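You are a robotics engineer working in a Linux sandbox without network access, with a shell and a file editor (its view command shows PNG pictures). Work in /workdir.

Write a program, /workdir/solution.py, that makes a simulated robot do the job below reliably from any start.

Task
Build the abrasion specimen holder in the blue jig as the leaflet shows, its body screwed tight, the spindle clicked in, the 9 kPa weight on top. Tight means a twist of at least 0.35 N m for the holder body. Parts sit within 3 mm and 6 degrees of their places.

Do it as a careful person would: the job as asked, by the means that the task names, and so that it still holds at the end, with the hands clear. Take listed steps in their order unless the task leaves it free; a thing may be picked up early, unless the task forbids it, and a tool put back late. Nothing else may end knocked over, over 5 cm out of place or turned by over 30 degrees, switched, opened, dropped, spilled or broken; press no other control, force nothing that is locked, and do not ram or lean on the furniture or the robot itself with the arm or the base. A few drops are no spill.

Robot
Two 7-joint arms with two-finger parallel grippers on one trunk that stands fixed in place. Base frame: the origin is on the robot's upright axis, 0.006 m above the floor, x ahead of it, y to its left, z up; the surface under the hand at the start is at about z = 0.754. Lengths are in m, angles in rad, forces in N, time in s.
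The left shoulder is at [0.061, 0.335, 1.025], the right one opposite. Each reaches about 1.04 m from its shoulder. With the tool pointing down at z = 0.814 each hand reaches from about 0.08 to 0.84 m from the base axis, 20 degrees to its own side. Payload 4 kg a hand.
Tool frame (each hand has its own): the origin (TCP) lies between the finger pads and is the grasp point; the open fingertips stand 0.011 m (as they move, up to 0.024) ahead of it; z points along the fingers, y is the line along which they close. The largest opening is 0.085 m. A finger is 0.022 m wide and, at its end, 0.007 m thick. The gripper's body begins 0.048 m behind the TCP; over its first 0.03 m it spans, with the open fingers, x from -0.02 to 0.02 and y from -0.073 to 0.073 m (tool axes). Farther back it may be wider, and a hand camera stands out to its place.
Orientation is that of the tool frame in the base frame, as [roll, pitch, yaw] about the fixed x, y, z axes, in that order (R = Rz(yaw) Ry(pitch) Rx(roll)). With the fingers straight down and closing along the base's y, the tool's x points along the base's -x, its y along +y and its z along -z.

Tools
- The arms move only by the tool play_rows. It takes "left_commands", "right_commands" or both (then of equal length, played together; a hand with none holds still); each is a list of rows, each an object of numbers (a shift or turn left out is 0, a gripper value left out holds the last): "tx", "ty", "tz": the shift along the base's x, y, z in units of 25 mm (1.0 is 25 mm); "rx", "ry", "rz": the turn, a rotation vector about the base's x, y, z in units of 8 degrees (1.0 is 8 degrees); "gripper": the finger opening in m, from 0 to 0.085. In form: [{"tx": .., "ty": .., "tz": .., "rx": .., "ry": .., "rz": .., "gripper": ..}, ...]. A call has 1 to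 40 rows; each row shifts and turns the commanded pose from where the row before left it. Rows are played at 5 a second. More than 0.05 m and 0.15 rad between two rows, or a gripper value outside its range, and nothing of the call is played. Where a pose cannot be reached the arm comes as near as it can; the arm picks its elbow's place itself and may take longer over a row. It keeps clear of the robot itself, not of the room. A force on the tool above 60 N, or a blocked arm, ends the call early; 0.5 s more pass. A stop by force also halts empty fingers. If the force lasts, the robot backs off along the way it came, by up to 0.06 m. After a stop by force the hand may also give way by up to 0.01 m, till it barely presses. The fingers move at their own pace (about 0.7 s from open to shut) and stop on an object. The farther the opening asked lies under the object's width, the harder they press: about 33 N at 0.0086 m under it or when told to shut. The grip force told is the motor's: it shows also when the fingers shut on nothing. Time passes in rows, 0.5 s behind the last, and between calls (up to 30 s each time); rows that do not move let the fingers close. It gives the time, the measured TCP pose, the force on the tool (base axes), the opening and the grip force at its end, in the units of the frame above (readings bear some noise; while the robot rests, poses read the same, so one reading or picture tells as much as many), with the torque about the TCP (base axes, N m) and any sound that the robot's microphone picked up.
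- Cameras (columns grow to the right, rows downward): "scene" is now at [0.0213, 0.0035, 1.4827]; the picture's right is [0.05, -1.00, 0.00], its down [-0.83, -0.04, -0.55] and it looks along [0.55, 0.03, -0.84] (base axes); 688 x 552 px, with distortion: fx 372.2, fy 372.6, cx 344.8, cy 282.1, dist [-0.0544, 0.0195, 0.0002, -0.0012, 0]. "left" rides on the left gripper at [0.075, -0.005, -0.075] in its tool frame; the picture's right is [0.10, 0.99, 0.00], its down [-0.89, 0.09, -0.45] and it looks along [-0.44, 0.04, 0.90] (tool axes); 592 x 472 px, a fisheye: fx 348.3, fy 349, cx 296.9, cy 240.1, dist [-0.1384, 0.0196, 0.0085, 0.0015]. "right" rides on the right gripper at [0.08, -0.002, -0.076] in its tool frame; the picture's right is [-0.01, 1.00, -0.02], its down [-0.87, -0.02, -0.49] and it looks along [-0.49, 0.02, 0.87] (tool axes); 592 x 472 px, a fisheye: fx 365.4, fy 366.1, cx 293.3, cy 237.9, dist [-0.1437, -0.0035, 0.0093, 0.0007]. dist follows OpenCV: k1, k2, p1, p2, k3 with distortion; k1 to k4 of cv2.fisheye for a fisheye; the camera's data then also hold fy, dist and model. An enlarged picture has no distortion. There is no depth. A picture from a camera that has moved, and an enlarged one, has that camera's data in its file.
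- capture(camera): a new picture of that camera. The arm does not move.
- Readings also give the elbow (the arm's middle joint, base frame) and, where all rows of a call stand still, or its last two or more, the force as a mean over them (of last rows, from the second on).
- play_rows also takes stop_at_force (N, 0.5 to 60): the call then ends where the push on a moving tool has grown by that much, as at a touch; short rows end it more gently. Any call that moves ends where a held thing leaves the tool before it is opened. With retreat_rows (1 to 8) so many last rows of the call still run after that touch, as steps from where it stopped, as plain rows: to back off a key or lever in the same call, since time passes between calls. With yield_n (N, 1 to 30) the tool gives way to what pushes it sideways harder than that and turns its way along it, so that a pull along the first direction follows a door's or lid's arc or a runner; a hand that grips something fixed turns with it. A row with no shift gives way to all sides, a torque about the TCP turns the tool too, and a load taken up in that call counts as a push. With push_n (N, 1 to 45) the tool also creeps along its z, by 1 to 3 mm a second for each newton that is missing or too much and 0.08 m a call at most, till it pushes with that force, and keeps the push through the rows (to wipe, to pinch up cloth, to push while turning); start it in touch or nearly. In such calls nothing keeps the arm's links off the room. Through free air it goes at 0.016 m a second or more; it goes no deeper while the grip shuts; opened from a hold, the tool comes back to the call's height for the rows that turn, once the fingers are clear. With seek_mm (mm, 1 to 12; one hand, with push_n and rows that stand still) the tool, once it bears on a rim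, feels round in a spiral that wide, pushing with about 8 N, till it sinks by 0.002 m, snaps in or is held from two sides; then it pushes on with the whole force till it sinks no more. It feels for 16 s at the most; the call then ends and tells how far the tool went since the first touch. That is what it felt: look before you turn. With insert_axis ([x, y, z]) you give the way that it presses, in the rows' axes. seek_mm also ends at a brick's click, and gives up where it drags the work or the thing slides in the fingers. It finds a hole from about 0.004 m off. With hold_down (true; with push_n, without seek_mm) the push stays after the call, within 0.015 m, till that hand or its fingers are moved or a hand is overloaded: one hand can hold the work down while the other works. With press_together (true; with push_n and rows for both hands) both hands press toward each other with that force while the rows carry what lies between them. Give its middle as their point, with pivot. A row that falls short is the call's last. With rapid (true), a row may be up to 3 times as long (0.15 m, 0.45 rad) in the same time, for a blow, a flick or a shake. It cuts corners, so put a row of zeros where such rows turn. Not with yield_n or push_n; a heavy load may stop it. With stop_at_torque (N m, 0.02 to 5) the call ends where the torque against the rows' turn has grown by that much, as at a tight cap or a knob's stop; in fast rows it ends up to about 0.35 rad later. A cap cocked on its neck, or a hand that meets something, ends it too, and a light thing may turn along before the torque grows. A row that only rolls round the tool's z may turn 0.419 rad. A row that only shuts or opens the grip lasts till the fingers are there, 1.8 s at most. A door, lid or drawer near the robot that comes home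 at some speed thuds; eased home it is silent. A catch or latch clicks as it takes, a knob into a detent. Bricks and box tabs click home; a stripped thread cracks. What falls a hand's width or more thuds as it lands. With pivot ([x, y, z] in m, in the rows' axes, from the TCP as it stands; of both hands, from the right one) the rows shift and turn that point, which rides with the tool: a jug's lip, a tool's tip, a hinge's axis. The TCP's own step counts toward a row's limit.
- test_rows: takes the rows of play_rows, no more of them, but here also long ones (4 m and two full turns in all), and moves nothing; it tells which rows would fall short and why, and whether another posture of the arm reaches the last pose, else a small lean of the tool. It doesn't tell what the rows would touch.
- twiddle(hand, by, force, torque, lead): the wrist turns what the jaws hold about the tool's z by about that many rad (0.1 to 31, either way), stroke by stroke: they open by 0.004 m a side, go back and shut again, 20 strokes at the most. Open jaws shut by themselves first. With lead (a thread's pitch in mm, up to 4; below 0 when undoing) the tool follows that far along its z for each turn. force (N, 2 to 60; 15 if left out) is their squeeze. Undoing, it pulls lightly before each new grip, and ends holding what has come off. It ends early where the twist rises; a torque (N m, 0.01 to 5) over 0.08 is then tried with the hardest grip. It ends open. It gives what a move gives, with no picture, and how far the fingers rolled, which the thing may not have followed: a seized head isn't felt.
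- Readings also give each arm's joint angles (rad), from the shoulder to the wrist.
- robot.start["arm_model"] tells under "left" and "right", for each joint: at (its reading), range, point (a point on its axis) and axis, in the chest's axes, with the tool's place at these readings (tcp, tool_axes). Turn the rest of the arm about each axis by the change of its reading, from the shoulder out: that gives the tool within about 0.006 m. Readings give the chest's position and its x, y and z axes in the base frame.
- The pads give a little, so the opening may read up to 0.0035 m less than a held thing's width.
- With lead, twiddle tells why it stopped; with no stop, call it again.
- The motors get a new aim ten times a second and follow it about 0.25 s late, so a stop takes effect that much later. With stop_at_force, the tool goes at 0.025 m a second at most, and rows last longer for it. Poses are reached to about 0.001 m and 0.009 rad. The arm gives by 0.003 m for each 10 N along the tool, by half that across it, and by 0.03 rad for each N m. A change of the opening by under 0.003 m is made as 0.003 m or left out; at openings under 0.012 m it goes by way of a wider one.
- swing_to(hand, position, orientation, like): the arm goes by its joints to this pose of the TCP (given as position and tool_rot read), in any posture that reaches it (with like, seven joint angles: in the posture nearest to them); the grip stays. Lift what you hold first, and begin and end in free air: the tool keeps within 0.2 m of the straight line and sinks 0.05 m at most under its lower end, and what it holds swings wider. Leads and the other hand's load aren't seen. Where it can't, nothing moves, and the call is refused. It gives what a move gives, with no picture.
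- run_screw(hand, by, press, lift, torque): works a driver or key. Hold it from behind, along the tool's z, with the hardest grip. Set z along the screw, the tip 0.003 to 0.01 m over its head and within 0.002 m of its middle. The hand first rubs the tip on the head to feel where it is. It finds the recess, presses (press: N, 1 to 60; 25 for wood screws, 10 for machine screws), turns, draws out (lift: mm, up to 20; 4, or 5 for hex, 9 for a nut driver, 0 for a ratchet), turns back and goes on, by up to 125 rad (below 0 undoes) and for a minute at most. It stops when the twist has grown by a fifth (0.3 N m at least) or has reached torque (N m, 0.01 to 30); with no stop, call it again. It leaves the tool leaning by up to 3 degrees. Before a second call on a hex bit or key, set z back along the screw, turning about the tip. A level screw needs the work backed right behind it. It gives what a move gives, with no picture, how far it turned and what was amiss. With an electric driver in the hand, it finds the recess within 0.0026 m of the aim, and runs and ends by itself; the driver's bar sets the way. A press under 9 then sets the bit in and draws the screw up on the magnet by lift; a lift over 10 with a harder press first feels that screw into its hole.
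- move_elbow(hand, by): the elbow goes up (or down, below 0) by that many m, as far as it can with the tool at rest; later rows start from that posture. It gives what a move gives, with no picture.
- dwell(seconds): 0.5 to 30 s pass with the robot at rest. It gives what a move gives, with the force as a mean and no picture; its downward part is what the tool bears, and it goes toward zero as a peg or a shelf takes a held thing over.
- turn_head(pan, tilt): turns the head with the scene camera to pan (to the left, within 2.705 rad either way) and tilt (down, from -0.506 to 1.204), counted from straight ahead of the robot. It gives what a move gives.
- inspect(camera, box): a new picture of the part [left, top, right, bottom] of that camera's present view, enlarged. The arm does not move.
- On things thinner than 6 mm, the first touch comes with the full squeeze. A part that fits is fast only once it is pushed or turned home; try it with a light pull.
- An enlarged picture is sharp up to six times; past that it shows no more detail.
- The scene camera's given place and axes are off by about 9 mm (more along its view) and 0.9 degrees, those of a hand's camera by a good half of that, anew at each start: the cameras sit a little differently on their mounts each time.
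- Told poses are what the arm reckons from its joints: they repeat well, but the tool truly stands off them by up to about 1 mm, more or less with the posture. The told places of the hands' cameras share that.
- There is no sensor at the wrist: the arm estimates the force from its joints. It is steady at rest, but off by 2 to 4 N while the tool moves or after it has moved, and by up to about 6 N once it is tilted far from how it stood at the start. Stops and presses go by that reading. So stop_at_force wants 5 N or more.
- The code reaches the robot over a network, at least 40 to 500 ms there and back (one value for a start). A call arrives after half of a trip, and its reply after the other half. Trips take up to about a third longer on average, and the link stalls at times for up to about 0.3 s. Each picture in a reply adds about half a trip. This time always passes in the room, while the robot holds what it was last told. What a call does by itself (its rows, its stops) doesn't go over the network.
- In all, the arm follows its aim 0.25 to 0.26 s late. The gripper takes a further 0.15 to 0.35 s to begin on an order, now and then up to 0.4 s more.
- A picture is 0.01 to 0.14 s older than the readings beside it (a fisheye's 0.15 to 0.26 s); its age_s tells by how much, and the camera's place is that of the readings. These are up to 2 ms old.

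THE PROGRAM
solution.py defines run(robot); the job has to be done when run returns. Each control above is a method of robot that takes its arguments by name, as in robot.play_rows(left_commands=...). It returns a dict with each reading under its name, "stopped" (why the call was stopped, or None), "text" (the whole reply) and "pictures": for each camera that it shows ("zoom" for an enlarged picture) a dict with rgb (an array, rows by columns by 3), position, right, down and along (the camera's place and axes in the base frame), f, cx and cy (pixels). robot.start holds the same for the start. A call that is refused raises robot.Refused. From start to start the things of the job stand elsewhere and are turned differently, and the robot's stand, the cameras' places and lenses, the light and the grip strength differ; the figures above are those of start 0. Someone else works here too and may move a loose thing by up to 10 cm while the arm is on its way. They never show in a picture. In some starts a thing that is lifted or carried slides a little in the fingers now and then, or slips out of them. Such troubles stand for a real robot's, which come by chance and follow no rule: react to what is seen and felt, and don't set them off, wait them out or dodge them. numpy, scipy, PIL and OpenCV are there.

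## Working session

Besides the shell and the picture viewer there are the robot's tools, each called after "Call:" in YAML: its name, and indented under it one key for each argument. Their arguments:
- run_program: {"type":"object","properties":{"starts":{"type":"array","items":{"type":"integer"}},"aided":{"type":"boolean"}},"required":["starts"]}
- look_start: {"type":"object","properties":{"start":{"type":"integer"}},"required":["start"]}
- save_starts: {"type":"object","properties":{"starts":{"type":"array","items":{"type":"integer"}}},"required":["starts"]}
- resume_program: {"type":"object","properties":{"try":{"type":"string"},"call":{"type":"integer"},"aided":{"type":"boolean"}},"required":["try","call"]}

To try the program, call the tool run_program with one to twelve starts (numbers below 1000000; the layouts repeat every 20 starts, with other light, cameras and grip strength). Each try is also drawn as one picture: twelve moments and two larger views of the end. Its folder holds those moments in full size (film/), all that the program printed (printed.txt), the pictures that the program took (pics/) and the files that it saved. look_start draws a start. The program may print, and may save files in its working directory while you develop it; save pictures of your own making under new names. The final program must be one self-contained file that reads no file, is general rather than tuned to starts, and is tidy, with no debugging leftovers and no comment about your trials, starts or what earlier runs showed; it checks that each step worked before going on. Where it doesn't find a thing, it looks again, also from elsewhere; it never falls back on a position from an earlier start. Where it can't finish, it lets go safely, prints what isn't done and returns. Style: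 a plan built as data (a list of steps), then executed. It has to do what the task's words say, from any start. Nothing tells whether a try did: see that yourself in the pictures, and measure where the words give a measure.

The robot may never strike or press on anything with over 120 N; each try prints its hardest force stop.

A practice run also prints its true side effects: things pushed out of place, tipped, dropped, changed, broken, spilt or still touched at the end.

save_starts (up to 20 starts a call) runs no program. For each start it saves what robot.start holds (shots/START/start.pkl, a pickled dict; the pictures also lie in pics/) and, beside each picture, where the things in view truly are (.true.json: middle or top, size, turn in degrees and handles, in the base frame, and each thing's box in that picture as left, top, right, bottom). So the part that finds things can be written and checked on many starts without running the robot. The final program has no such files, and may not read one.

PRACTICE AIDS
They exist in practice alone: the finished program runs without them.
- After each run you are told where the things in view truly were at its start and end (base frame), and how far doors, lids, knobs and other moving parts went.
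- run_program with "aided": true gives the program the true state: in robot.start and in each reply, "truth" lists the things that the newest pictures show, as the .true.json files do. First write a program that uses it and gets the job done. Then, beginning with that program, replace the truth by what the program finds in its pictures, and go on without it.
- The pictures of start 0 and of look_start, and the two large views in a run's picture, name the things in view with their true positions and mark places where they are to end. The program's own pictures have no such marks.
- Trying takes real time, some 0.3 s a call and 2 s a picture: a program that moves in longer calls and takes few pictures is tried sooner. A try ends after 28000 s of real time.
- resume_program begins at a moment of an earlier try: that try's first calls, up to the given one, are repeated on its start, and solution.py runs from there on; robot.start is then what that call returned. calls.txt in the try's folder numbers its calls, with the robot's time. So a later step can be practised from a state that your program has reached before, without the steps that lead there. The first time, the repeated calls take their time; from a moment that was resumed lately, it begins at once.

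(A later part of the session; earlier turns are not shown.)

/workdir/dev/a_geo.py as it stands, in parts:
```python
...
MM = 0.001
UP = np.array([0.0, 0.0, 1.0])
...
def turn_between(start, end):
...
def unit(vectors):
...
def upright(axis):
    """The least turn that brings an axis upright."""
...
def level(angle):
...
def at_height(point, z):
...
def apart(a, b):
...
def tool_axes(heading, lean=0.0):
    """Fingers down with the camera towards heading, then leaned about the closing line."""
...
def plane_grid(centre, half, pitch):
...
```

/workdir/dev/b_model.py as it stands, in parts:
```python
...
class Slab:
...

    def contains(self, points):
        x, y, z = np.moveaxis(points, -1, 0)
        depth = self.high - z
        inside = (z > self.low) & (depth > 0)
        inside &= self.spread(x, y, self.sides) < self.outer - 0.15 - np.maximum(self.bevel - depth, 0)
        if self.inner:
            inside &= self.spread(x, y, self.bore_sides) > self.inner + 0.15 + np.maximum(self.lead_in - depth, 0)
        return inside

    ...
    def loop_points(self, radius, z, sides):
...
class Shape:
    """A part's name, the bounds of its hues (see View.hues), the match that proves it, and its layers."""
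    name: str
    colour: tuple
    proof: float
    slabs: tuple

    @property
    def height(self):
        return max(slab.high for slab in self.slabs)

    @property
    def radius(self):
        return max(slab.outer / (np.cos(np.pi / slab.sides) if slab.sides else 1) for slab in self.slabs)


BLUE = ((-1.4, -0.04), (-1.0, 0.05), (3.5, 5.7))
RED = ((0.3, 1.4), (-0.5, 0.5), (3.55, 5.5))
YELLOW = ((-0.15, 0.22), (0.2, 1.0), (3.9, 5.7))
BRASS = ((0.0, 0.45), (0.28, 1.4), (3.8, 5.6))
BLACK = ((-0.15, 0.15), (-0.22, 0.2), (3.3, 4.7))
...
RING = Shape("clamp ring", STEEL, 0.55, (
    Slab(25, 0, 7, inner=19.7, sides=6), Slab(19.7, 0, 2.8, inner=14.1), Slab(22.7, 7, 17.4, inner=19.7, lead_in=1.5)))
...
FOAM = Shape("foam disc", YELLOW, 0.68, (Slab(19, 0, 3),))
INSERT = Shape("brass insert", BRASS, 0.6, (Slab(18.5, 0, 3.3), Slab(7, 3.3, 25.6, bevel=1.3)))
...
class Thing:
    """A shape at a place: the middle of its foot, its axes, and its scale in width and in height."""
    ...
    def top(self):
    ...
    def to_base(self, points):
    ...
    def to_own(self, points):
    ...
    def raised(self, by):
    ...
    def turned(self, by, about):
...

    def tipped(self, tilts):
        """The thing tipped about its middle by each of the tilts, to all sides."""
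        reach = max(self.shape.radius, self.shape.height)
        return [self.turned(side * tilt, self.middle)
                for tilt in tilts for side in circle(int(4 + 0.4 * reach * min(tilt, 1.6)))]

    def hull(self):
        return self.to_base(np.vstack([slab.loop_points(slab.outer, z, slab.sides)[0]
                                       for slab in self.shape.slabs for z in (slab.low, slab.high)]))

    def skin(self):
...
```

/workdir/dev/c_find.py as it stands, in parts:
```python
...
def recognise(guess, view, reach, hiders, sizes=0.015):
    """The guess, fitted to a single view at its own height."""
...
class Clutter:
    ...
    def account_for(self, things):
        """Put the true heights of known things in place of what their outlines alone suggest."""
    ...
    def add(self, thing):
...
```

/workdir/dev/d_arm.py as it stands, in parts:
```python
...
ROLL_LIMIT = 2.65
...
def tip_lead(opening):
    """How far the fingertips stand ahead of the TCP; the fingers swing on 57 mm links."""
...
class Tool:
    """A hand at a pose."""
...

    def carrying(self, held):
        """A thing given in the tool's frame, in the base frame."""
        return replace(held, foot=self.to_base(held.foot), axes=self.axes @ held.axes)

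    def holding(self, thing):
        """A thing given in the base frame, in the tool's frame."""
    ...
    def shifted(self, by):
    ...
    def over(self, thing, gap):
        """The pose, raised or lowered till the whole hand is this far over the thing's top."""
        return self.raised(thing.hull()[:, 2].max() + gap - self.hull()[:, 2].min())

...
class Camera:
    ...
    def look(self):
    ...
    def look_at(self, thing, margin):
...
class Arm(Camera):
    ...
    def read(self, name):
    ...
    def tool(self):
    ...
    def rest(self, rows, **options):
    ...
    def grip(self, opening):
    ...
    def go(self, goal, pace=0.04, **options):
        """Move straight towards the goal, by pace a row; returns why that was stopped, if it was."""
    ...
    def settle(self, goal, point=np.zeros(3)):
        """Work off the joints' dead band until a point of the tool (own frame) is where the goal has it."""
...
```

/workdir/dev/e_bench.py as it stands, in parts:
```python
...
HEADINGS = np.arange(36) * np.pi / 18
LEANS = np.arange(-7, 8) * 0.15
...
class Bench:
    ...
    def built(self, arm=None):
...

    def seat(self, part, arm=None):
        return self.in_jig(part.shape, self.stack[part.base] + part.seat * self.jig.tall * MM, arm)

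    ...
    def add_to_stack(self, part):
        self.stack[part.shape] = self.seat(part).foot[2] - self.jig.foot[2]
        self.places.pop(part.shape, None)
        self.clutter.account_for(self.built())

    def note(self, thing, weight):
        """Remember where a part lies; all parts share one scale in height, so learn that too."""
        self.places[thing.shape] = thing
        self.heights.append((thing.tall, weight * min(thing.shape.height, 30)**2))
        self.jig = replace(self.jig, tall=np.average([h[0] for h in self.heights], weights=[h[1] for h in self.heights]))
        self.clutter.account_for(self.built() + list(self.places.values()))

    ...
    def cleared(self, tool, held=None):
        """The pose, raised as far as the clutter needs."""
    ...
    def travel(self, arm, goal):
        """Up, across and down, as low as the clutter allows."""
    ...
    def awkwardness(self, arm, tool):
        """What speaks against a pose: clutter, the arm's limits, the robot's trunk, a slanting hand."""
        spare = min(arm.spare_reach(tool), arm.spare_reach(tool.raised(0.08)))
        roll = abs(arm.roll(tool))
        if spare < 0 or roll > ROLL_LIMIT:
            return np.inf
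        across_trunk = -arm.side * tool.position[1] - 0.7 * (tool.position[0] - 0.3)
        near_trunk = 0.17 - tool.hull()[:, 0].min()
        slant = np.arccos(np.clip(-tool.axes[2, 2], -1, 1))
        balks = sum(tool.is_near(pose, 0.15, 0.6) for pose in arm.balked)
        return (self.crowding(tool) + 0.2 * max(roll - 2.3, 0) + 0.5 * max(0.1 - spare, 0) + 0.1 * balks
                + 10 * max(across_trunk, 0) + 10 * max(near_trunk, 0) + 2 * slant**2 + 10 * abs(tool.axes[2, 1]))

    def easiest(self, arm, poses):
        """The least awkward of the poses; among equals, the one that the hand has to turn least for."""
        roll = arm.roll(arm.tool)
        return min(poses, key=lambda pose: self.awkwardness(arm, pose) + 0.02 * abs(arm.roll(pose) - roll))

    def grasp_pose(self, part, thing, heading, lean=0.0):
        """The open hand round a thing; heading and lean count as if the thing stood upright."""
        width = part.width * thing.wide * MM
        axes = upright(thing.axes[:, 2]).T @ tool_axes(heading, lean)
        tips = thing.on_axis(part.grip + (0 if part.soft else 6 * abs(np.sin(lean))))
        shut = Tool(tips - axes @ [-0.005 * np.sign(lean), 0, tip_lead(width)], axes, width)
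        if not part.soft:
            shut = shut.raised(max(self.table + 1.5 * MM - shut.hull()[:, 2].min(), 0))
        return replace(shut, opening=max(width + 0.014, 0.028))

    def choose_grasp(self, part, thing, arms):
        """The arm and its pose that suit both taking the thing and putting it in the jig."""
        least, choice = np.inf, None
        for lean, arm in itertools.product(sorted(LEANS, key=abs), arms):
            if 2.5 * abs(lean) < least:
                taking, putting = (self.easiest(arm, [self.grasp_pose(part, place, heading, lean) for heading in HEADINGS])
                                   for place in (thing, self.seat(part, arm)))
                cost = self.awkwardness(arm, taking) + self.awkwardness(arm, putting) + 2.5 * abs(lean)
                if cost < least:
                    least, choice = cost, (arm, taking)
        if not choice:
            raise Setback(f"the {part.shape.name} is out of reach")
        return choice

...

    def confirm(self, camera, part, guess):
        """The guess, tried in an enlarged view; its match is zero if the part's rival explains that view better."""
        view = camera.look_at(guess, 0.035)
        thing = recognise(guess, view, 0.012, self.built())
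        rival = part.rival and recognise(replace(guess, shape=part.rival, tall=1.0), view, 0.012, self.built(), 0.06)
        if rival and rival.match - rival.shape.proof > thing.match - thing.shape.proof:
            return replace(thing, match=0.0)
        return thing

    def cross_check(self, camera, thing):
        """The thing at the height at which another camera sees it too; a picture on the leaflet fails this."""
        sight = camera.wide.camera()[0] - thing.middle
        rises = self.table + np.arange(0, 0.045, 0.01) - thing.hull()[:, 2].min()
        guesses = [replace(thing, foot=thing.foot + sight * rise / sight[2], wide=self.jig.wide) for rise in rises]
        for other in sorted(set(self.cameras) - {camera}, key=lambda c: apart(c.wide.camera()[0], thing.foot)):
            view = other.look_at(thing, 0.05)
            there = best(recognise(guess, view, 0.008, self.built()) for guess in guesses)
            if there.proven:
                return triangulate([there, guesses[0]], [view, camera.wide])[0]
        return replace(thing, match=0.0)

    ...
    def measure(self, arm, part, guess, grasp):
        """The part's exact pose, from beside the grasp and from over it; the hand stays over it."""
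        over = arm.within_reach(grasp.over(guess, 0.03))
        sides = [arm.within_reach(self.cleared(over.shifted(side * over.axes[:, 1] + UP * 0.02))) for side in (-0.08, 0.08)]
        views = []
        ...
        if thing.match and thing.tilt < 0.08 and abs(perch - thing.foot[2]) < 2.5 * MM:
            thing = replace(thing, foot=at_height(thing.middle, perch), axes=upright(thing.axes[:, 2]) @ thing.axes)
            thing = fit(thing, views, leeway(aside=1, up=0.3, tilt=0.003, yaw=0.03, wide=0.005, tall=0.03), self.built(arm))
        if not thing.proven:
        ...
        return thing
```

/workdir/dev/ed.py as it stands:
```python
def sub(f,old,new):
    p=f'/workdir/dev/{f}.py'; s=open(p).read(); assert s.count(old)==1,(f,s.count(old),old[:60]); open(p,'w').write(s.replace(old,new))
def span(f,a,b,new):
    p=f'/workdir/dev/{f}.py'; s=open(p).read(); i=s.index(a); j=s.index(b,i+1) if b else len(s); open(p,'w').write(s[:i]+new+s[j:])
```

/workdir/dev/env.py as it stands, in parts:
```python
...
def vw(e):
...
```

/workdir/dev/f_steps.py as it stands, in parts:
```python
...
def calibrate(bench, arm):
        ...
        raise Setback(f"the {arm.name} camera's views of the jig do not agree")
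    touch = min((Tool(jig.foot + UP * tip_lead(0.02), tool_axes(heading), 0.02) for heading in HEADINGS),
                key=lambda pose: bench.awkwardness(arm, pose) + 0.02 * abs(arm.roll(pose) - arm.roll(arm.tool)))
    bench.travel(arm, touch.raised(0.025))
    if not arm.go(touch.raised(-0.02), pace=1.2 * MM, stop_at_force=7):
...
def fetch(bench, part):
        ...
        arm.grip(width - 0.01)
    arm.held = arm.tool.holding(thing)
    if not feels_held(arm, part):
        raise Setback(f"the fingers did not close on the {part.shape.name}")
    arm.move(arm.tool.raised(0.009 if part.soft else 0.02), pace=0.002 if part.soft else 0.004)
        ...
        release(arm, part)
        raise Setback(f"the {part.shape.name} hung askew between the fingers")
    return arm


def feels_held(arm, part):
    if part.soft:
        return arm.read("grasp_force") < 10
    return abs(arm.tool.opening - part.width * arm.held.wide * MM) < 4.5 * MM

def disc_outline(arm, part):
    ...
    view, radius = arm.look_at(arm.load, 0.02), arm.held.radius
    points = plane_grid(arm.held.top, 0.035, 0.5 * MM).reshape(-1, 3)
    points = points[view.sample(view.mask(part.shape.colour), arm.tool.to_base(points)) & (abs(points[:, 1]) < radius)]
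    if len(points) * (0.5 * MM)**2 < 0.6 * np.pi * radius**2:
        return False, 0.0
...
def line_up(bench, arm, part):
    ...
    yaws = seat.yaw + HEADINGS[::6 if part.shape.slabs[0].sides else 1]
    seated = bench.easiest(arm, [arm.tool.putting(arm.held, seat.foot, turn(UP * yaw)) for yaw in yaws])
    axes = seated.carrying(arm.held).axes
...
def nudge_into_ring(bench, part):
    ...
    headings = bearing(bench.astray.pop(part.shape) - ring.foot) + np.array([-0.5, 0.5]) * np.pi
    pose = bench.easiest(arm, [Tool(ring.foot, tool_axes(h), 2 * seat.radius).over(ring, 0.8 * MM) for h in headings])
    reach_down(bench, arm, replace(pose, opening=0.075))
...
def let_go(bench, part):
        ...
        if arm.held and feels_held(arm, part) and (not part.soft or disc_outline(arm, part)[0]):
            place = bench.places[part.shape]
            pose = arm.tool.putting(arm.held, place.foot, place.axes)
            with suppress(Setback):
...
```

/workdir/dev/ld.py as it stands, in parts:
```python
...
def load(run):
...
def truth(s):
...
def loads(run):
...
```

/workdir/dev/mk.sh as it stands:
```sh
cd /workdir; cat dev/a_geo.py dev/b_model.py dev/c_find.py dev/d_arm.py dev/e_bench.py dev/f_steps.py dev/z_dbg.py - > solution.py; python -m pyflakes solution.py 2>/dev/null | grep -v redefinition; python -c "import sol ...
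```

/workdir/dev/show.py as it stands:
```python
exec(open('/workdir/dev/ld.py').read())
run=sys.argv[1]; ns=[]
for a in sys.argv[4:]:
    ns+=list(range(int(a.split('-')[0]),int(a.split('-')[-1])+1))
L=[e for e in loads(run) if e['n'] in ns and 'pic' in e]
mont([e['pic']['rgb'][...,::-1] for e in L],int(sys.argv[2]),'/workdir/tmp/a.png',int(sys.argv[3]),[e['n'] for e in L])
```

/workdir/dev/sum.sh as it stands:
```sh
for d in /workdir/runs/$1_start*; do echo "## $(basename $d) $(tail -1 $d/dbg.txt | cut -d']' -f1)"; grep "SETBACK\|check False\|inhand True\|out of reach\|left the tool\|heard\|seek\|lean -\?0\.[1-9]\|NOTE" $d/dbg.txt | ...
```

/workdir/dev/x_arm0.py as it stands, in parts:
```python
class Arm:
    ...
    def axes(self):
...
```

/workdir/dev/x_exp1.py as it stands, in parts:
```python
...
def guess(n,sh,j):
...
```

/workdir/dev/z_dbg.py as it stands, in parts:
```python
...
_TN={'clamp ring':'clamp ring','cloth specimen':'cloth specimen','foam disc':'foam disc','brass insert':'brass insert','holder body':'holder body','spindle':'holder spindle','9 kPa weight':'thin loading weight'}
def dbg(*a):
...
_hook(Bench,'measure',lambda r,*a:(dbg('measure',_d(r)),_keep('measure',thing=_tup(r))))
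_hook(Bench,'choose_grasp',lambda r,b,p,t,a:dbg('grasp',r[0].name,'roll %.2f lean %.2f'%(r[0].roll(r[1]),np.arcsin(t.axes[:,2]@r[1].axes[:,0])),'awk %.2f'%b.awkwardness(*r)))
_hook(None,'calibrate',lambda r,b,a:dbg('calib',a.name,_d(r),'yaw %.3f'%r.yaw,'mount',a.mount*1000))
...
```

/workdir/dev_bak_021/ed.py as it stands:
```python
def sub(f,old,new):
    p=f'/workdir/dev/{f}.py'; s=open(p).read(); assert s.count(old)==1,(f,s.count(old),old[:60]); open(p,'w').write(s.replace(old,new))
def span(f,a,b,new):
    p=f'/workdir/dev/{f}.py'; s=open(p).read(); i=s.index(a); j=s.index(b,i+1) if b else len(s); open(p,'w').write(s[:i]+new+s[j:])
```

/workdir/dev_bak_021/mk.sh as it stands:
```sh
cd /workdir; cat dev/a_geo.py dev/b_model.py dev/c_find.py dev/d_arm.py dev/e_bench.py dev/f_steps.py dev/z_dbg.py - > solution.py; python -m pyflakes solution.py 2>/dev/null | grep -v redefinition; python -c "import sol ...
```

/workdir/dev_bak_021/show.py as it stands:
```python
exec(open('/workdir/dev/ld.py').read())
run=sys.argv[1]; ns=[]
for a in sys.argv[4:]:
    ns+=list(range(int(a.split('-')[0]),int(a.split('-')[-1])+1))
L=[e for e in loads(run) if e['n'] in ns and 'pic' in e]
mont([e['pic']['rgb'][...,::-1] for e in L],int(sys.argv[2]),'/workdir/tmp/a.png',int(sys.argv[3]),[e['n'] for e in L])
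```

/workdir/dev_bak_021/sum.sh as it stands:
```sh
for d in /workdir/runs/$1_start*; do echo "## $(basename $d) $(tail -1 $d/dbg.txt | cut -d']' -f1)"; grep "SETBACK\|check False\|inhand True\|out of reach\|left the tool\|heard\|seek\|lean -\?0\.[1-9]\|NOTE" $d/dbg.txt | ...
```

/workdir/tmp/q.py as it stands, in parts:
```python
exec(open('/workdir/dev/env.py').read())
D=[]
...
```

```bash
cd /workdir && cat > tmp/e.py <<'E'
exec(open('dev/ed.py').read())
sub('e_bench','''        if spare < 0 or roll > ROLL_LIMIT:
''','''        if spare < 0 or roll > ROLL_LIMIT or tool.lowest < self.table - 3 * MM:
''')
sub('e_bench','''        slant = np.arccos(np.clip(-tool.axes[2, 2], -1, 1))
''','''        slant = 2 / max(tool.axes[2, 2]**2, 0.01) - 2 + 10 * abs(tool.axes[2, 1])
''')
sub('e_bench',''' + 2 * slant**2 + 10 * abs(tool.axes[2, 1]))''',''' + slant)''')
sub('e_bench','''        if not part.soft:
            shut = shut.raised(max(self.table + 1.5 * MM - shut.hull()[:, 2].min(), 0))
''','''        too_low = self.table + (-2.5 if part.soft else 1.5) * MM - shut.lowest
        if 0 < too_low < (8 if part.soft else 5) * MM:
            shut = shut.raised(too_low)
''')
sub('d_arm','''    def contains(self, points):
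        x, y, z = np.moveaxis(self.to_own''','''    @property
    def lowest(self):
        return self.hull()[:, 2].min()

    def contains(self, points):
        x, y, z = np.moveaxis(self.to_own''')
sub('d_arm','gap - self.hull()[:, 2].min())','gap - self.lowest)')
E
python tmp/e.py; python - <<'E'
exec(open('/workdir/dev/ld.py').read())
R=[truth(s)['clamp ring']['centre'][:2] for s in range(20)]
open('/workdir/dev/x_fault.py','w').write(f'''
# ======== practice only: the program lets parts fall by itself to exercise its recoveries
_RINGS=np.array({R})
_DONE=set(); _LAY=[]
_line_up=line_up
def line_up(bench,arm,part):
    if not _LAY: _LAY.append(int(np.argmin(np.linalg.norm(_RINGS-bench.places[RING].foot[:2],axis=1))) if RING in bench.places else -1)
    key=part.shape.name.split()[0 if part.soft else -1]
    f=FAULTS.get(_LAY[0],FAULTS[-1]).get(key)
    if f is None or key in _DONE: return _line_up(bench,arm,part)
    _DONE.add(key)
    if f>1:
        r=_line_up(bench,arm,part); g=arm.aim.shifted(level(_LAY[0])*f*MM); arm.go(g); arm.settle(g); dbg('NOTE offset',key,f); return r
    t=arm.tool; way=(bench.jig.foot-t.position)*[1,1,0]
    g=bench.cleared(t.shifted(way-unit(way)*f),arm.held)
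    bench.travel(arm,g); h=arm.load.foot[2]-bench.table; o=arm.tool.opening
    arm.grip(o+0.012); arm.rest(5); arm.grip(o if part.soft else o-0.01); arm.look(); T=TRUTH[_TN[part.shape.name]]
    dbg('NOTE dropped',key,'from %.0f'%(h*1000),T['centre'],'tilt',T['tilt'],'over table %.0f'%((T['foot_top_z'][0]-bench.table)*1000))
    return _line_up(bench,arm,part)
''')
E
(cat dev/x_fault.py; echo "FAULTS={-1:dict(ring=0.06,cloth=4,foam=0.055,insert=0.055,body=0.06,spindle=0.12,weight=0.065),1:dict(cloth=0.055,foam=5,spindle=0.1)}") | sh dev/mk.sh
```

```text
(no output)
```

Call:
run_program:
  starts: [20,21]
  aided: true

```text
start 20: the program ran to its end; ended at 788 s after 556 calls; force stops 0; side effects: none; picture: runs/022_start20/film.png
truly, at the start (base frame, m): clamp ring middle [0.434, 0.087, 0.763], turned 32.0 degrees; cloth specimen middle [0.583, 0.218, 0.78], turned -99.0 degrees; foam disc middle [0.594, 0.285, 0.781], turned -99.0 degrees; brass insert middle [0.384, 0.18, 0.768], turned -34.0 degrees; thin loading weight middle [0.607, -0.146, 0.765], turned -100.0 degrees; holder body middle [0.513, -0.147, 0.775], turned -165.0 degrees; holder spindle middle [0.575, 0.166, 0.824], turned -99.0 degrees; disc stand middle [0.585, 0.23, 0.77], turned -99.0 degrees; thick loading weight middle [0.537, -0.243, 0.77], turned -66.0 degrees; small spray bottle middle [0.673, 0.444, 0.874], turned 84.0 degrees; label middle [0.444, 0.554, 0.834], turned -80.0 degrees; label feeder middle [0.489, 0.562, 0.794], turned -80.0 degrees
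truly, at the end (base frame, m): clamp ring middle [0.568, 0.037, 0.774], turned 100.0 degrees; cloth specimen middle [0.569, 0.037, 0.769], turned -118.0 degrees; foam disc middle [0.575, 0.092, 0.767], turned -100.0 degrees; brass insert middle [0.384, 0.18, 0.768], turned -34.0 degrees; thin loading weight middle [0.607, -0.146, 0.765], turned -100.0 degrees; holder body middle [0.513, -0.147, 0.775], turned -165.0 degrees; holder spindle middle [0.576, 0.165, 0.824], turned -100.0 degrees; label middle [0.444, 0.554, 0.834], turned -80.0 degrees; label feeder middle [0.489, 0.562, 0.794], turned -80.0 degrees; small spray bottle middle [0.673, 0.444, 0.874], turned 84.0 degrees
While trying to seat the clamp ring in the jig: the clamp ring is not seen between the fingers.
While trying to lay the cloth specimen in the ring: the cloth specimen is not seen between the fingers.
While trying to lay the foam disc on the cloth: the foam disc is not seen between the fingers.
While trying to lay the foam disc on the cloth: the fingers did not close on the foam disc.
While trying to lay the foam disc on the cloth: the hand did not get to its place.
While trying to lay the foam disc on the cloth: the hand did not get to its place.
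While trying to lay the foam disc on the cloth: the hand did not get to its place.
While trying to lay the foam disc on the cloth: the hand did not get to its place.
While trying to lay the foam disc on the cloth: the hand did not get to its place.
While trying to lay the foam disc on the cloth: the foam disc hung askew between the fingers.
Not done: lay the foam disc on the cloth; set the brass insert on the foam; set the holder body on the ring; screw the holder body tight; stand the spindle in the body; click the spindle home; put the 9 kPa weight on the spindle.

start 21: the program ran to its end; ended at 684 s after 461 calls; force stops 0; side effects: none; picture: runs/022_start21/film.png
truly, at the start (base frame, m): clamp ring middle [0.603, -0.068, 0.699], turned -11.0 degrees; cloth specimen middle [0.49, 0.122, 0.715], turned -85.0 degrees; foam disc middle [0.485, 0.183, 0.716], turned -85.0 degrees; brass insert middle [0.494, -0.222, 0.703], turned -42.0 degrees; thin loading weight middle [0.427, -0.06, 0.701], turned 118.0 degrees; holder body middle [0.392, 0.211, 0.71], turned 109.0 degrees; holder spindle middle [0.51, 0.064, 0.755], turned -109.0 degrees; reagent jar middle [0.656, 0.118, 0.753], turned -123.0 degrees; disc stand middle [0.489, 0.133, 0.705], turned -85.0 degrees; leaflet middle [0.802, -0.182, 0.819], turned -112.0 degrees; label middle [0.56, 0.423, 0.763], turned -101.0 degrees; label feeder middle [0.601, 0.415, 0.726], turned -101.0 degrees; thick loading weight middle [0.35, -0.326, 0.705], turned -70.0 degrees; blue mailer right inner wall middle [0.591, 0.576, 0.691], turned to 0.0 degrees (shut 90.0, open 0.0)
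truly, at the end (base frame, m): clamp ring middle [0.494, -0.095, 0.709], turned 19.0 degrees; cloth specimen middle [0.499, -0.029, 0.696], turned -62.0 degrees; foam disc middle [0.485, 0.183, 0.716], turned -85.0 degrees; brass insert middle [0.494, -0.222, 0.703], turned -42.0 degrees; thin loading weight middle [0.427, -0.06, 0.701], turned 118.0 degrees; holder body middle [0.392, 0.211, 0.71], turned 109.0 degrees; holder spindle middle [0.51, 0.064, 0.755], turned -109.0 degrees; label middle [0.56, 0.423, 0.763], turned -101.0 degrees; thick loading weight middle [0.35, -0.326, 0.705], turned -70.0 degrees; label feeder middle [0.601, 0.415, 0.726], turned -101.0 degrees; blue mailer right front ear middle [0.52, 0.657, 0.691], turned to -0.0 degrees (shut 90.0, open 0.0); blue mailer right inner wall middle [0.591, 0.576, 0.691], turned to 0.0 degrees (shut 90.0, open 0.0); blue mailer right wall top middle [0.595, 0.607, 0.691], turned to 0.0 degrees (shut 90.0, open 0.0); blue mailer right outer wall middle [0.598, 0.639, 0.691], turned to -0.0 degrees (shut 90.0, open 0.0)
truly, parts that move: blue mailer right inner wall turns from 90 (shut) to 0 (open) degrees: 0 at the start, 0 to 0 on the way, 0 at the end; blue mailer right front ear turns from 90 (shut) to 0 (open) degrees: -0 at the start, -0 to -0 on the way, -0 at the end; blue mailer right wall top turns from 90 (shut) to 0 (open) degrees: 0 at the start, 0 to 0 on the way, 0 at the end; blue mailer right outer wall turns from 90 (shut) to 0 (open) degrees: -0 at the start, -0 to -0 on the way, -0 at the end
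While trying to lay the cloth specimen in the ring: the cloth specimen is not seen between the fingers.
While trying to lay the cloth specimen in the ring: the cloth specimen is not seen between the fingers.
While trying to lay the cloth specimen in the ring: the cloth specimen is not seen between the fingers.
While trying to lay the cloth specimen in the ring: the cloth specimen is not seen between the fingers.
While trying to lay the cloth specimen in the ring: the cloth specimen is not seen between the fingers.
While trying to lay the cloth specimen in the ring: the cloth specimen is not seen between the fingers.
While trying to lay the cloth specimen in the ring: the cloth specimen is not seen between the fingers.
While trying to lay the cloth specimen in the ring: the cloth specimen is not seen between the fingers.
Not done: lay the cloth specimen in the ring; lay the foam disc on the cloth; set the brass insert on the foam; set the holder body on the ring; screw the holder body tight; stand the spindle in the body; click the spindle home; put the 9 kPa weight on the spindle.
```

```bash
cd /workdir && sh dev/sum.sh 022 30 170
```

```text
## 022_start20 [553 t776 c86 r820
[121 t166] NOTE dropped ring from 47 [0.488, 0.09, 0.769] tilt 12 over table -3
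[125 t170] SETBACK the clamp ring is not seen between the fingers ['set_in', 'lower', 'line_up', 'line_up', 'see_in_hand']
[136 t192] check False clamp ring m0.34 at [567.6  35.6 765.4] tilt 1.1 w1.059 t1.024 err [ 79.5 -54.5   5.3] ttilt 12 h0.018 off [-1.15 -0.66  0.24]
[228 t309] SETBACK the cloth specimen is not seen between the fingers ['lay_in', 'line_up', 'line_up', 'see_in_hand']
[270 t372] NOTE dropped foam from 102 [0.575, 0.092, 0.767] tilt 20 over table 3
[274 t376] SETBACK the foam disc is not seen between the fingers ['lay_in', 'line_up', 'line_up', 'see_in_hand']
[286 t396] check False ([0.575, 0.092, 0.767], 20, [0.758, 0.776], 286)
[338 t435] SETBACK the fingers did not close on the foam disc ['lay_in', 'fetch']
[349 t454] check False ([0.575, 0.092, 0.767], 20, [0.758, 0.776], 349)
[397 t489] SETBACK the hand did not get to its place ['lay_in', 'fetch', 'move']
[408 t512] check False ([0.575, 0.092, 0.767], 20, [0.758, 0.776], 408)
[422 t538] SETBACK the hand did not get to its place ['lay_in', 'fetch', 'move']
[433 t561] check False ([0.575, 0.092, 0.767], 20, [0.758, 0.776], 433)
[447 t587] SETBACK the hand did not get to its place ['lay_in', 'fetch', 'move']
[458 t610] check False ([0.575, 0.092, 0.767], 20, [0.758, 0.776], 458)
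[472 t636] SETBACK the hand did not get to its place ['lay_in', 'fetch', 'move']
[483 t659] check False ([0.575, 0.092, 0.767], 20, [0.758, 0.776], 483)
[497 t685] SETBACK the hand did not get to its place ['lay_in', 'fetch', 'move']
[508 t708] check False ([0.575, 0.092, 0.767], 20, [0.758, 0.776], 508)
[515 t720] grasp right roll -2.12 lean -0.30 awk 0.54
[519 t726] grasp right roll -2.35 lean -0.15 awk 0.95
[542 t756] SETBACK the foam disc hung askew between the fingers ['lay_in', 'fetch']
[553 t776] check False ([0.575, 0.092, 0.767], 20, [0.758, 0.776], 553)
## 022_start21 [458 t676 c45 r637
[148 t233] NOTE dropped cloth from 55 [0.499, -0.029, 0.696] tilt 17 over table -1
[152 t238] SETBACK the cloth specimen is not seen between the fingers ['lay_in', 'line_up', 'line_up', 'see_in_hand']
[164 t257] check False ([0.499, -0.029, 0.696], 17, [0.689, 0.702], 164)
[217 t316] SETBACK the cloth specimen is not seen between the fingers ['lay_in', 'line_up', 'line_up', 'see_in_hand']
[229 t334] check False ([0.499, -0.029, 0.696], 17, [0.689, 0.702], 229)
[256 t375] SETBACK the cloth specimen is not seen between the fingers ['lay_in', 'line_up', 'line_up', 'see_in_hand']
[268 t392] check False ([0.499, -0.029, 0.696], 17, [0.689, 0.702], 268)
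[296 t433] SETBACK the cloth specimen is not seen between the fingers ['lay_in', 'line_up', 'line_up', 'see_in_hand']
[308 t452] check False ([0.499, -0.029, 0.696], 17, [0.689, 0.702], 308)
[334 t490] SETBACK the cloth specimen is not seen between the fingers ['lay_in', 'line_up', 'line_up', 'see_in_hand']
[346 t508] check False ([0.499, -0.029, 0.696], 17, [0.689, 0.702], 346)
[372 t547] SETBACK the cloth specimen is not seen between the fingers ['lay_in', 'line_up', 'line_up', 'see_in_hand']
[384 t565] check False ([0.499, -0.029, 0.696], 17, [0.689, 0.702], 384)
[409 t603] SETBACK the cloth specimen is not seen between the fingers ['lay_in', 'line_up', 'line_up', 'see_in_hand']
[421 t621] check False ([0.499, -0.029, 0.696], 17, [0.689, 0.702], 421)
[446 t658] SETBACK the cloth specimen is not seen between the fingers ['lay_in', 'line_up', 'line_up', 'see_in_hand']
[458 t676] check False ([0.499, -0.029, 0.696], 17, [0.689, 0.702], 458)
```

```bash
cd /workdir && cat > dev/lg.sh <<'E'
# lg.sh RUNDIR from to [width]: dbg lines and moves between two calls
awk -v a=$2 -v b=$3 '{n=substr($1,2)+0; if(n>=a&&n<=b)print}' /workdir/runs/$1/dbg.txt | sed 's/ t[0-9]* c[0-9]* r[0-9]*\]/]/; s/ specimen\| disc\|clamp \|brass \|holder //' | tr -s ' ' | cut -c1-${4:-170}
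E
cat > dev/tr.sh <<'E'
awk -v a=$2 -v b=$3 '{if($1>=a&&$1<=b)print}' /workdir/runs/$1/trace.txt | sed 's/ play_//; s/ t[0-9.]* / /; s/,//g' | cut -c1-${4:-95}
E
sh dev/lg.sh 022_start21 165 250; sh dev/tr.sh 022_start21 203 214; echo; sh dev/lg.sh 022_start20 287 397 | grep -v "confirm.* m0.[0-4]"; sh dev/tr.sh 022_start20 333 338;  sh dev/tr.sh 022_start20 393 397; sh dev/lg.sh 022_start20 205 240
```

```text
[171] confirm scene g0.90 cloth m0.35 at [489.6 122.7 714.1] tilt 0.0 w0.961 t1.029 err [ -9.4 151.7 18.8] ttilt 17 h0.002
[178] confirm scene g0.92 cloth m0.42 at [485.4 -28.8 714.4] tilt 0.0 w0.957 t1.024 err [-13.6 0.2 19.1] ttilt 17 h0.002
[185] confirm left g0.75 cloth m0.50 at [487.9 4. 714.4] tilt 0.0 w0.954 t1.019 err [-11.1 33. 19.1] ttilt 17 h0.002
[186] confirm left g0.20 cloth m0.32 at [482.6 3.8 714.4] tilt 0.0 w0.962 t1.024 err [-16.4 32.8 19.1] ttilt 17 h0.002
[193] confirm scene g0.95 cloth m0.81 at [497. -29.9 694.3] tilt 12.2 w0.961 t1.016 err [-2.1 -0.8 -0.9] ttilt 17 h0.002
[195] cross cloth m0.81 at [497.9 -29.9 694. ] tilt 12.2 w0.958 t1.016 err [-1.2 -0.9 -1.3] ttilt 17 h0.002 [0.58, 0.49, 0.29, 0.36, 0.44]
[195] grasp right roll -1.07 lean -0.00 awk 0.65
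[201] locate cloth m0.68 at [498.4 -29.3 693.6] tilt 12.7 w0.955 t1.024 err [-0.7 -0.1 -1.7] ttilt 17 h0.002
[201] measure cloth m0.68 at [498.4 -29.3 693.6] tilt 12.7 w0.955 t1.024 err [-0.7 -0.1 -1.7] ttilt 17 h0.002
[201] grasp right roll -1.95 lean -0.00 awk 0.58
[209] call {'stop_at_force': 7} ['stopped in row 12 (right hand): force']
[213] outline True -0.02
[213] inhand False cloth m0.68 at [498.8 -29.3 701.9] tilt 12.7 w0.955 t1.024 err [-0.3 -0.1 6.6] ttilt 17 h0.002 held [-2.07 -0.25 27.56] near 0.44 wide 0.68 open 0.0344
[214] outline True -0.03
[217] outline False 0.00
[217] SETBACK the cloth is not seen between the fingers ['lay_in', 'line_up', 'line_up', 'see_in_hand']
[219] outline False 0.00
[229] check False ([0.499, -0.029, 0.696], 17, [0.689, 0.702], 229)
[236] confirm scene g0.68 cloth m0.85 at [498.6 -29.2 693.6] tilt 17.5 w0.953 t1.017 err [-0.4 0.1 -1.7] ttilt 17 h0.002
[236] grasp right roll -2.16 lean -0.00 awk 0.65
[242] locate cloth m0.79 at [498.1 -28.9 693.5] tilt 16.1 w0.953 t1.019 err [-1. 0.3 -1.7] ttilt 17 h0.002
[242] measure cloth m0.79 at [498.1 -28.9 693.5] tilt 16.1 w0.953 t1.019 err [-1. 0.3 -1.7] ttilt 17 h0.002
[242] grasp right roll -2.15 lean -0.00 awk 0.71
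[248] call {'stop_at_force': 7} ['stopped in row 15 (right hand): force']
203 r 10 [496.7 -26.5 772.8] [3.131 -0.223 -1.222] F [1.6 -0.4 -0.6] g 0.0504 q [0.47 0.95 -0.4
204 r 3 [496.7 -27.3 752.0] [3.131 -0.223 -1.222] F [0.5 1.6 1.3] g 0.0504 q [0.48 0.98 -0.45 1
205 r 5 [496.7 -26.3 726.0] [3.131 -0.223 -1.222] F [0.4 0.4 2.5] g 0.0504 q [0.49 1.03 -0.43 1
206 r 2 [496.8 -26.3 726.2] [3.133 -0.221 -1.222] F [0.5 0.4 2.4] g 0.0504 q [0.49 1.02 -0.43 1
207 r 2 [496.8 -25.5 726.1] [3.133 -0.224 -1.222] F [-1.0 0.7 1.3] g 0.0504 q [0.49 1.03 -0.43 
208 r 2 [496.8 -25.6 726.1] [3.131 -0.224 -1.222] F [-0.8 0.9 1.3] g 0.0412 q [0.49 1.03 -0.43 
209 r 16 [497.0 -25.4 720.5] [3.131 -0.224 -1.22] F [1.0 -0.8 2.2] g 0.0412 q [0.5 1.04 -0.42 1
210 r 2 [497.1 -25.5 720.7] [3.131 -0.224 -1.222] F [0.2 -0.2 1.7] g 0.0384 q [0.5 1.03 -0.42 1
211 r 2 [497.0 -25.4 720.9] [3.131 -0.224 -1.222] F [-0.5 1.2 1.5] g 0.0344 q [0.5 1.03 -0.42 1
212 r 7 [497.4 -25.4 729.2] [3.131 -0.224 -1.222] F [0.0 -0.3 0.6] g 0.0344 q [0.49 1.02 -0.42 

[324] confirm scene g0.97 foam m0.77 at [382.2 177.9 759.8] tilt 6.0 w1.043 t1.018 err [-192.8 85.7 -5.6] ttilt 20 h0.003
[325] confirm scene g0.80 foam m0.77 at [579.5 90. 759.8] tilt 16.7 w1.062 t1.029 err [ 4.3 -1.6 -5.7] ttilt 20 h0.003
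[326] cross foam m0.77 at [385.7 179.2 754. ] tilt 6.0 w1.059 t1.018 err [-189.3 87.1 -11.5] ttilt 20 h0.003 [0.81, 0.28, 0.3, 0.1, 0.04]
[326] grasp left roll 1.93 lean -0.00 awk 0.23
[332] locate foam m0.72 at [384.9 179.1 754.2] tilt 0.5 w1.048 t1.030 err [-190.1 87.1 -11.3] ttilt 20 h0.003
[332] measure foam m0.69 at [384.8 179. 754.8] tilt 0.0 w1.044 t1.029 err [-190.2 87. -10.7] ttilt 20 h0.003
[332] grasp left roll 1.84 lean 0.00 awk 0.22
[338] SETBACK the fingers did not close on the foam ['lay_in', 'fetch']
[349] check False ([0.575, 0.092, 0.767], 20, [0.758, 0.776], 349)
[388] confirm scene g0.96 foam m0.77 at [382.1 177.9 759.8] tilt 6.7 w1.043 t1.019 err [-192.9 85.7 -5.6] ttilt 20 h0.003
[389] confirm scene g0.81 foam m0.77 at [576. 89.9 764.5] tilt 20.4 w1.059 t1.023 err [ 0.8 -1.6 -1.1] ttilt 20 h0.003
[390] cross foam m0.77 at [576.9 89.8 765. ] tilt 20.4 w1.059 t1.023 err [ 1.7 -1.7 -0.5] ttilt 20 h0.003 [0.88, 0.85, 0.3, 0.33, 0.48]
[390] grasp left roll -0.94 lean -0.00 awk 0.84
[396] locate foam m0.91 at [576.5 90.7 765.3] tilt 20.9 w1.058 t1.017 err [ 1.5 -0.7 -0.3] ttilt 20 h0.003
[396] measure foam m0.91 at [576.5 90.7 765.3] tilt 20.9 w1.058 t1.017 err [ 1.5 -0.7 -0.3] ttilt 20 h0.003
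[396] grasp left roll -1.15 lean -0.00 awk 1.04
[397] SETBACK the hand did not get to its place ['lay_in', 'fetch', 'move']
333 l 5 [384.8 177.8 783.0] [3.14 0.002 1.396] F [1.3 0.8 0.4] g 0.0545 q [-0.0 0.67 -0.62 2.13
334 l 2 [384.5 178.8 782.0] [3.14 0.002 1.396] F [0.6 0.7 0.9] g 0.0545 q [-0.0 0.68 -0.61 2.13
335 l 2 [384.5 178.8 782.0] [3.14 0.002 1.396] F [0.6 0.7 0.8] g 0.0445 q [-0.0 0.68 -0.61 2.13
336 l 10 [385.0 179.0 776.8] [3.14 0.002 1.396] F [0.7 1.5 4.2] g 0.0445 q [0.01 0.69 -0.59 2.1
337 l 2 [384.5 178.9 777.3] [3.14 0.002 1.396] F [-0.7 1.4 5.7] g 0.0395 q [0.01 0.68 -0.6 2.13
338 l 2 [384.4 178.8 777.5] [3.14 0.002 1.394] F [-0.1 1.7 6.6] g 0.0395 q [0.01 0.68 -0.6 2.13
394 l 4 [575.1 95.5 838.3] [3.135 -0.354 -1.218] F [-1.8 2.9 -0.1] g 0.0545 q [-0.22 0.9 -0.87 
395 l 3 [574.8 95.6 827.4] [3.135 -0.354 -1.218] F [0.1 0.1 1.9] g 0.0545 q [-0.22 0.91 -0.85 1
397 l 5 [579.1 97.1 812.6] [3.129 -0.342 -1.393] F [0.6 2.2 16.3] g 0.0545 q [-0.24 1.0 -0.91 1
[209] confirm scene g0.92 cloth m0.93 at [584.5 216.8 779.3] tilt 0.0 w1.056 t1.015 err [ 1.5 -1.2 0.1] ttilt 0 h0.002
[209] grasp left roll 1.27 lean 0.00 awk 0.10
[215] locate cloth m0.90 at [584.4 217.9 780.1] tilt 0.3 w1.056 t1.028 err [ 1.4 -0.1 0.8] ttilt 0 h0.002
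[215] measure cloth m0.91 at [584.4 217.7 779.7] tilt 0.0 w1.057 t1.030 err [ 1.4 -0.3 0.5] ttilt 0 h0.002
[215] grasp left roll 1.27 lean -0.00 awk 0.10
[223] outline True -0.06
[223] inhand False cloth m0.91 at [584.6 217.8 788.7] tilt 0.0 w1.057 t1.030 err [ 1.6 0.8 -3.5] ttilt 20 h0.002 held [ 0.31 0.21 17.31] near 0.90 wide 0.91 open 0.0385 0
[224] outline True -0.06
[228] outline False 0.00
[228] SETBACK the cloth is not seen between the fingers ['lay_in', 'line_up', 'line_up', 'see_in_hand']
[229] outline False 0.00
[240] check True ([0.569, 0.037, 0.769], 0, [0.768, 0.769], 240)
[240] == lay the foam on the cloth
```

```bash
cd /workdir && python dev/show.py 022_start20 4 330 223 228 393 396 && cp tmp/a.png tmp/b.png && python dev/show.py 022_start21 4 330 193 198 201 213 && python -c "
import cv2,numpy as np
cv2.imwrite('tmp/a.png',np.vstack([cv2.imread('tmp/b.png'),cv2.imread('tmp/a.png')]))"
```

```text
(no output)
```

View /workdir/tmp/a.png

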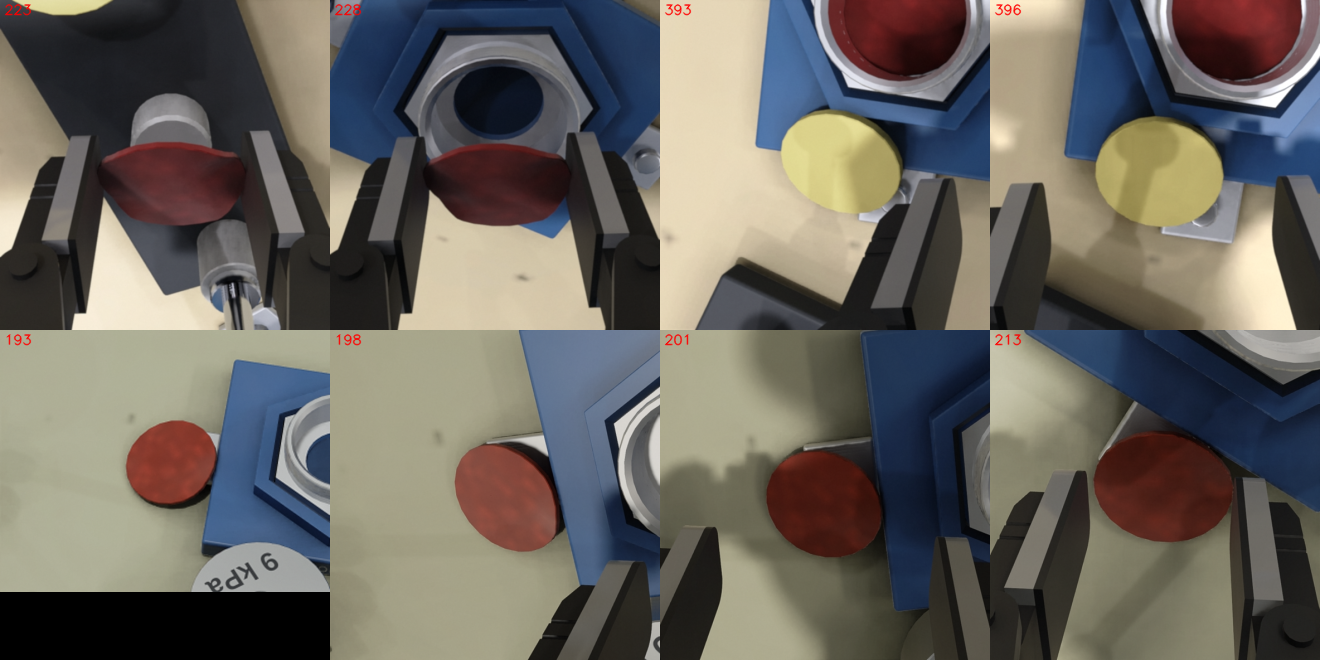

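```bash
cd /workdir && cat > tmp/e.py <<'E'
exec(open('dev/ed.py').read())
sub('d_arm','''    def carrying(self, held):''','''    def strikes(self, points):
        """Whether any of the points lies within the fingers, the palm, the wrist or the camera."""
        x, y, z = self.to_own(points).T
        outside, behind = abs(y) - self.opening / 2, np.minimum(tip_lead(self.opening) - z, 0.06)
        beside_gap = (outside > -0.008) | (z < -0.045)
        fingers = (behind > 0) & (abs(x) < 0.012 + 0.17 * behind) & beside_gap & (outside < 0.008 + 0.45 * behind)
        wrist = (z < -0.075) & (np.hypot(x, y) < np.where(z < -0.14, 0.06, 0.043))
        camera = (z < -0.05) & (abs(x - 0.07) < 0.04) & (abs(y) < 0.03)
        return bool(np.any(fingers | wrist | camera))

    def carrying(self, held):''')
sub('b_model','''    def hull(self):
        return self.to_base(np.vstack([slab.loop_points(slab.outer, z, slab.sides)[0]
                                       for slab in self.shape.slabs for z in (slab.low, slab.high)]))
''','''    def hull(self):
        return self.to_base(self.shape.rims)
''')
sub('b_model','''        return max(slab.outer / (np.cos(np.pi / slab.sides) if slab.sides else 1) for slab in self.slabs)
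''','''        return max(slab.outer / (np.cos(np.pi / slab.sides) if slab.sides else 1) for slab in self.slabs)

    @cached_property
    def rims(self):
        return np.vstack([slab.loop_points(slab.outer, z, slab.sides)[0]
                          for slab in self.slabs for z in (slab.low, slab.high)])
''')
sub('b_model','''    def tipped(self, tilts):''','''    def righted(self):
        return self.turned(turn_between(np.eye(3), upright(self.axes[:, 2])), self.middle)

    def tipped(self, tilts):''')
sub('e_bench','''    def easiest(self, arm, poses):
        """The least awkward of the poses; among equals, the one that the hand has to turn least for."""
        roll = arm.roll(arm.tool)
        return min(poses, key=lambda pose: self.awkwardness(arm, pose) + 0.02 * abs(arm.roll(pose) - roll))
''','''    def easiest(self, arm, poses, more=lambda pose: 0.0):
        """The least cost among the poses, and its pose; among equals, the one that the hand turns least for."""
        roll = arm.roll(arm.tool)
        return min(((self.awkwardness(arm, pose) + 0.02 * abs(arm.roll(pose) - roll) + more(pose), pose)
                    for pose in poses), key=lambda pair: pair[0])
''')
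sub('e_bench','''        """The open hand round a thing; heading and lean count as if the thing stood upright."""
''','''        """The open hand round a thing; heading and lean count as if the thing stood upright."""
        thing = thing.righted() if part.soft else thing
''')
span('e_bench','        least, choice = np.inf, None','        if not choice','''        neighbours = [other.hull() for other in self.known() if other.shape is not part.shape]

        def trouble(pose):
            return 3 * sum(map(pose.strikes, neighbours)) + 1.5 * abs(pose.axes[:, 1] @ thing.axes[:, 2])

        least, choice = np.inf, None
        for lean, arm in itertools.product(sorted(LEANS, key=abs), arms):
            if 2.5 * abs(lean) < least:
                takes, puts = ([self.grasp_pose(part, place, heading, lean) for heading in HEADINGS]
                               for place in (thing, self.seat(part, arm)))
                cost, grasp = self.easiest(arm, takes, trouble)
                cost += self.easiest(arm, puts)[0] + 2.5 * abs(lean)
                if cost < least:
                    least, choice = cost, (arm, grasp)
''')
sub('e_bench','''    def seat(self, part''','''    def known(self):
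        return self.built() + list(self.places.values())

    def seat(self, part''')
p='/workdir/dev/e_bench.py'; s=open(p).read(); s=s.replace('account_for(self.built() + list(self.places.values()))','account_for(self.known())').replace('account_for(self.built())','account_for(self.known())'); open(p,'w').write(s)
span('e_bench','    def confirm','    def cross_check','''    def confirm(self, camera, part, guess):
        """The guess, tried in an enlarged view; its match is zero if the part's rival explains that view better."""
        view = camera.look_at(guess, 0.035)
        thing = recognise(guess, view, 0.012, self.built())
        if part.rival:
            rival = recognise(replace(guess.righted(), shape=part.rival, tall=1.0), view, 0.012, self.built(), 0.06)
            taken = part.rival in self.places and apart(self.places[part.rival].foot, thing.foot) < 0.01
            if rival.match - rival.shape.proof > (-0.2 if taken else thing.match - thing.shape.proof):
                return replace(thing, match=0.0)
        return thing

''')
sub('e_bench','''            thing = replace(thing, foot=at_height(thing.middle, perch), axes=upright(thing.axes[:, 2]) @ thing.axes)
''','''            thing = replace(thing.righted(), foot=at_height(thing.middle, perch))
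''')
sub('f_steps','''    arm.held = arm.tool.holding(thing)
    if not feels_held(arm, part):
''','''    arm.held = arm.tool.holding(thing.righted() if part.soft else thing)
    arm.balked.append(grasp)
    if not feels_held(arm, part):
''')
sub('f_steps','''hung askew between the fingers")
    return arm
''','''hung askew between the fingers")
    arm.balked.remove(grasp)
    return arm
''')
sub('f_steps','''        return arm.read("grasp_force") < 10
''','''        return arm.read("grasp_force") < 10 and arm.held.top[2] < tip_lead(arm.tool.opening) + MM
''')
sub('f_steps','''    points = plane_grid(arm.held.top, 0.035, 0.5 * MM).reshape(-1, 3)
''','''    points = plane_grid(at_height(arm.held.top, tip_lead(arm.tool.opening) - 7 * MM), 0.035, 0.5 * MM).reshape(-1, 3)
''')
sub('f_steps','< 0.6 * np.pi * radius**2','< 0.25 * np.pi * radius**2')
sub('f_steps','seated = bench.easiest(','_, seated = bench.easiest(')
sub('f_steps','    pose = bench.easiest(arm, [Tool(ring.foot','    _, pose = bench.easiest(arm, [Tool(ring.foot')
sub('f_steps','''    touch = min((Tool(jig.foot + UP * tip_lead(0.02), tool_axes(heading), 0.02) for heading in HEADINGS),
                key=lambda pose: bench.awkwardness(arm, pose) + 0.02 * abs(arm.roll(pose) - arm.roll(arm.tool)))
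''','''    _, touch = bench.easiest(arm, [Tool(jig.foot + UP * tip_lead(0.02), tool_axes(h), 0.02) for h in HEADINGS])
''')
sub('f_steps','''            place = bench.places[part.shape]
''','''            place = bench.places[part.shape].righted() if part.soft else bench.places[part.shape]
''')
sub('z_dbg',"'awk %.2f'%b.awkwardness(*r))","'awk %.2f'%b.awkwardness(*r),['STRIKES '+o.shape.name for o in b.known() if o.shape is not p.shape and r[1].strikes(o.hull())] or '')")
E
python tmp/e.py; sed -i 's/NOTE"/NOTE\\|STRIKES"/; s/check False\\|//' dev/sum.sh; sed -i "s/| cut -c1-\${3/| sed \"s\/ specimen\\\\| disc\\\\|clamp \\\\|brass \\\\|holder \\\\|between the fingers\\\\|'\/\/g\" | cut -c1-\${3/" dev/sum.sh; cat dev/sum.sh; grep -n "def tr\|rival" dev/z_dbg.py; python - <<'E'
exec(open('/workdir/dev/env.py').read())
L=loads('022_start20'); P={e['n']:e for e in L if 'pic' in e}
v=vw(P[324]); g=Thing(FOAM,np.array([.3822,.1779,.7598]),np.eye(3),1.05,1.02)
print(recognise(replace(g,shape=INSERT,tall=1.0),v,0.012,[],0.06).match)
E
(cat dev/x_fault.py; echo "FAULTS={-1:dict(cloth=4,foam=0.055,insert=0.055,body=0.06,spindle=0.12,weight=0.065),1:dict(cloth=0.055,foam=5,spindle=0.1),2:dict(ring=0.03,spindle=0.1,weight=0.06),3:dict(insert=0.025,body=0.03,spindle=0.06)}") | sh dev/mk.sh
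```

```text
for d in /workdir/runs/$1_start*; do echo "## $(basename $d) $(tail -1 $d/dbg.txt | cut -d']' -f1)"; grep "SETBACK\|inhand True\|out of reach\|left the tool\|heard\|seek\|lean -\?0\.[1-9]\|NOTE\|STRIKES" $d/dbg.txt | sed 's/ c[0-9]* r[0-9]*\]/]/' | sed "s/ specimen\| disc\|clamp \|brass \|holder \|between the fingers\|'//g" | cut -c1-${3:-190} | head -${2:-12}; done
0.8626933491948809
```

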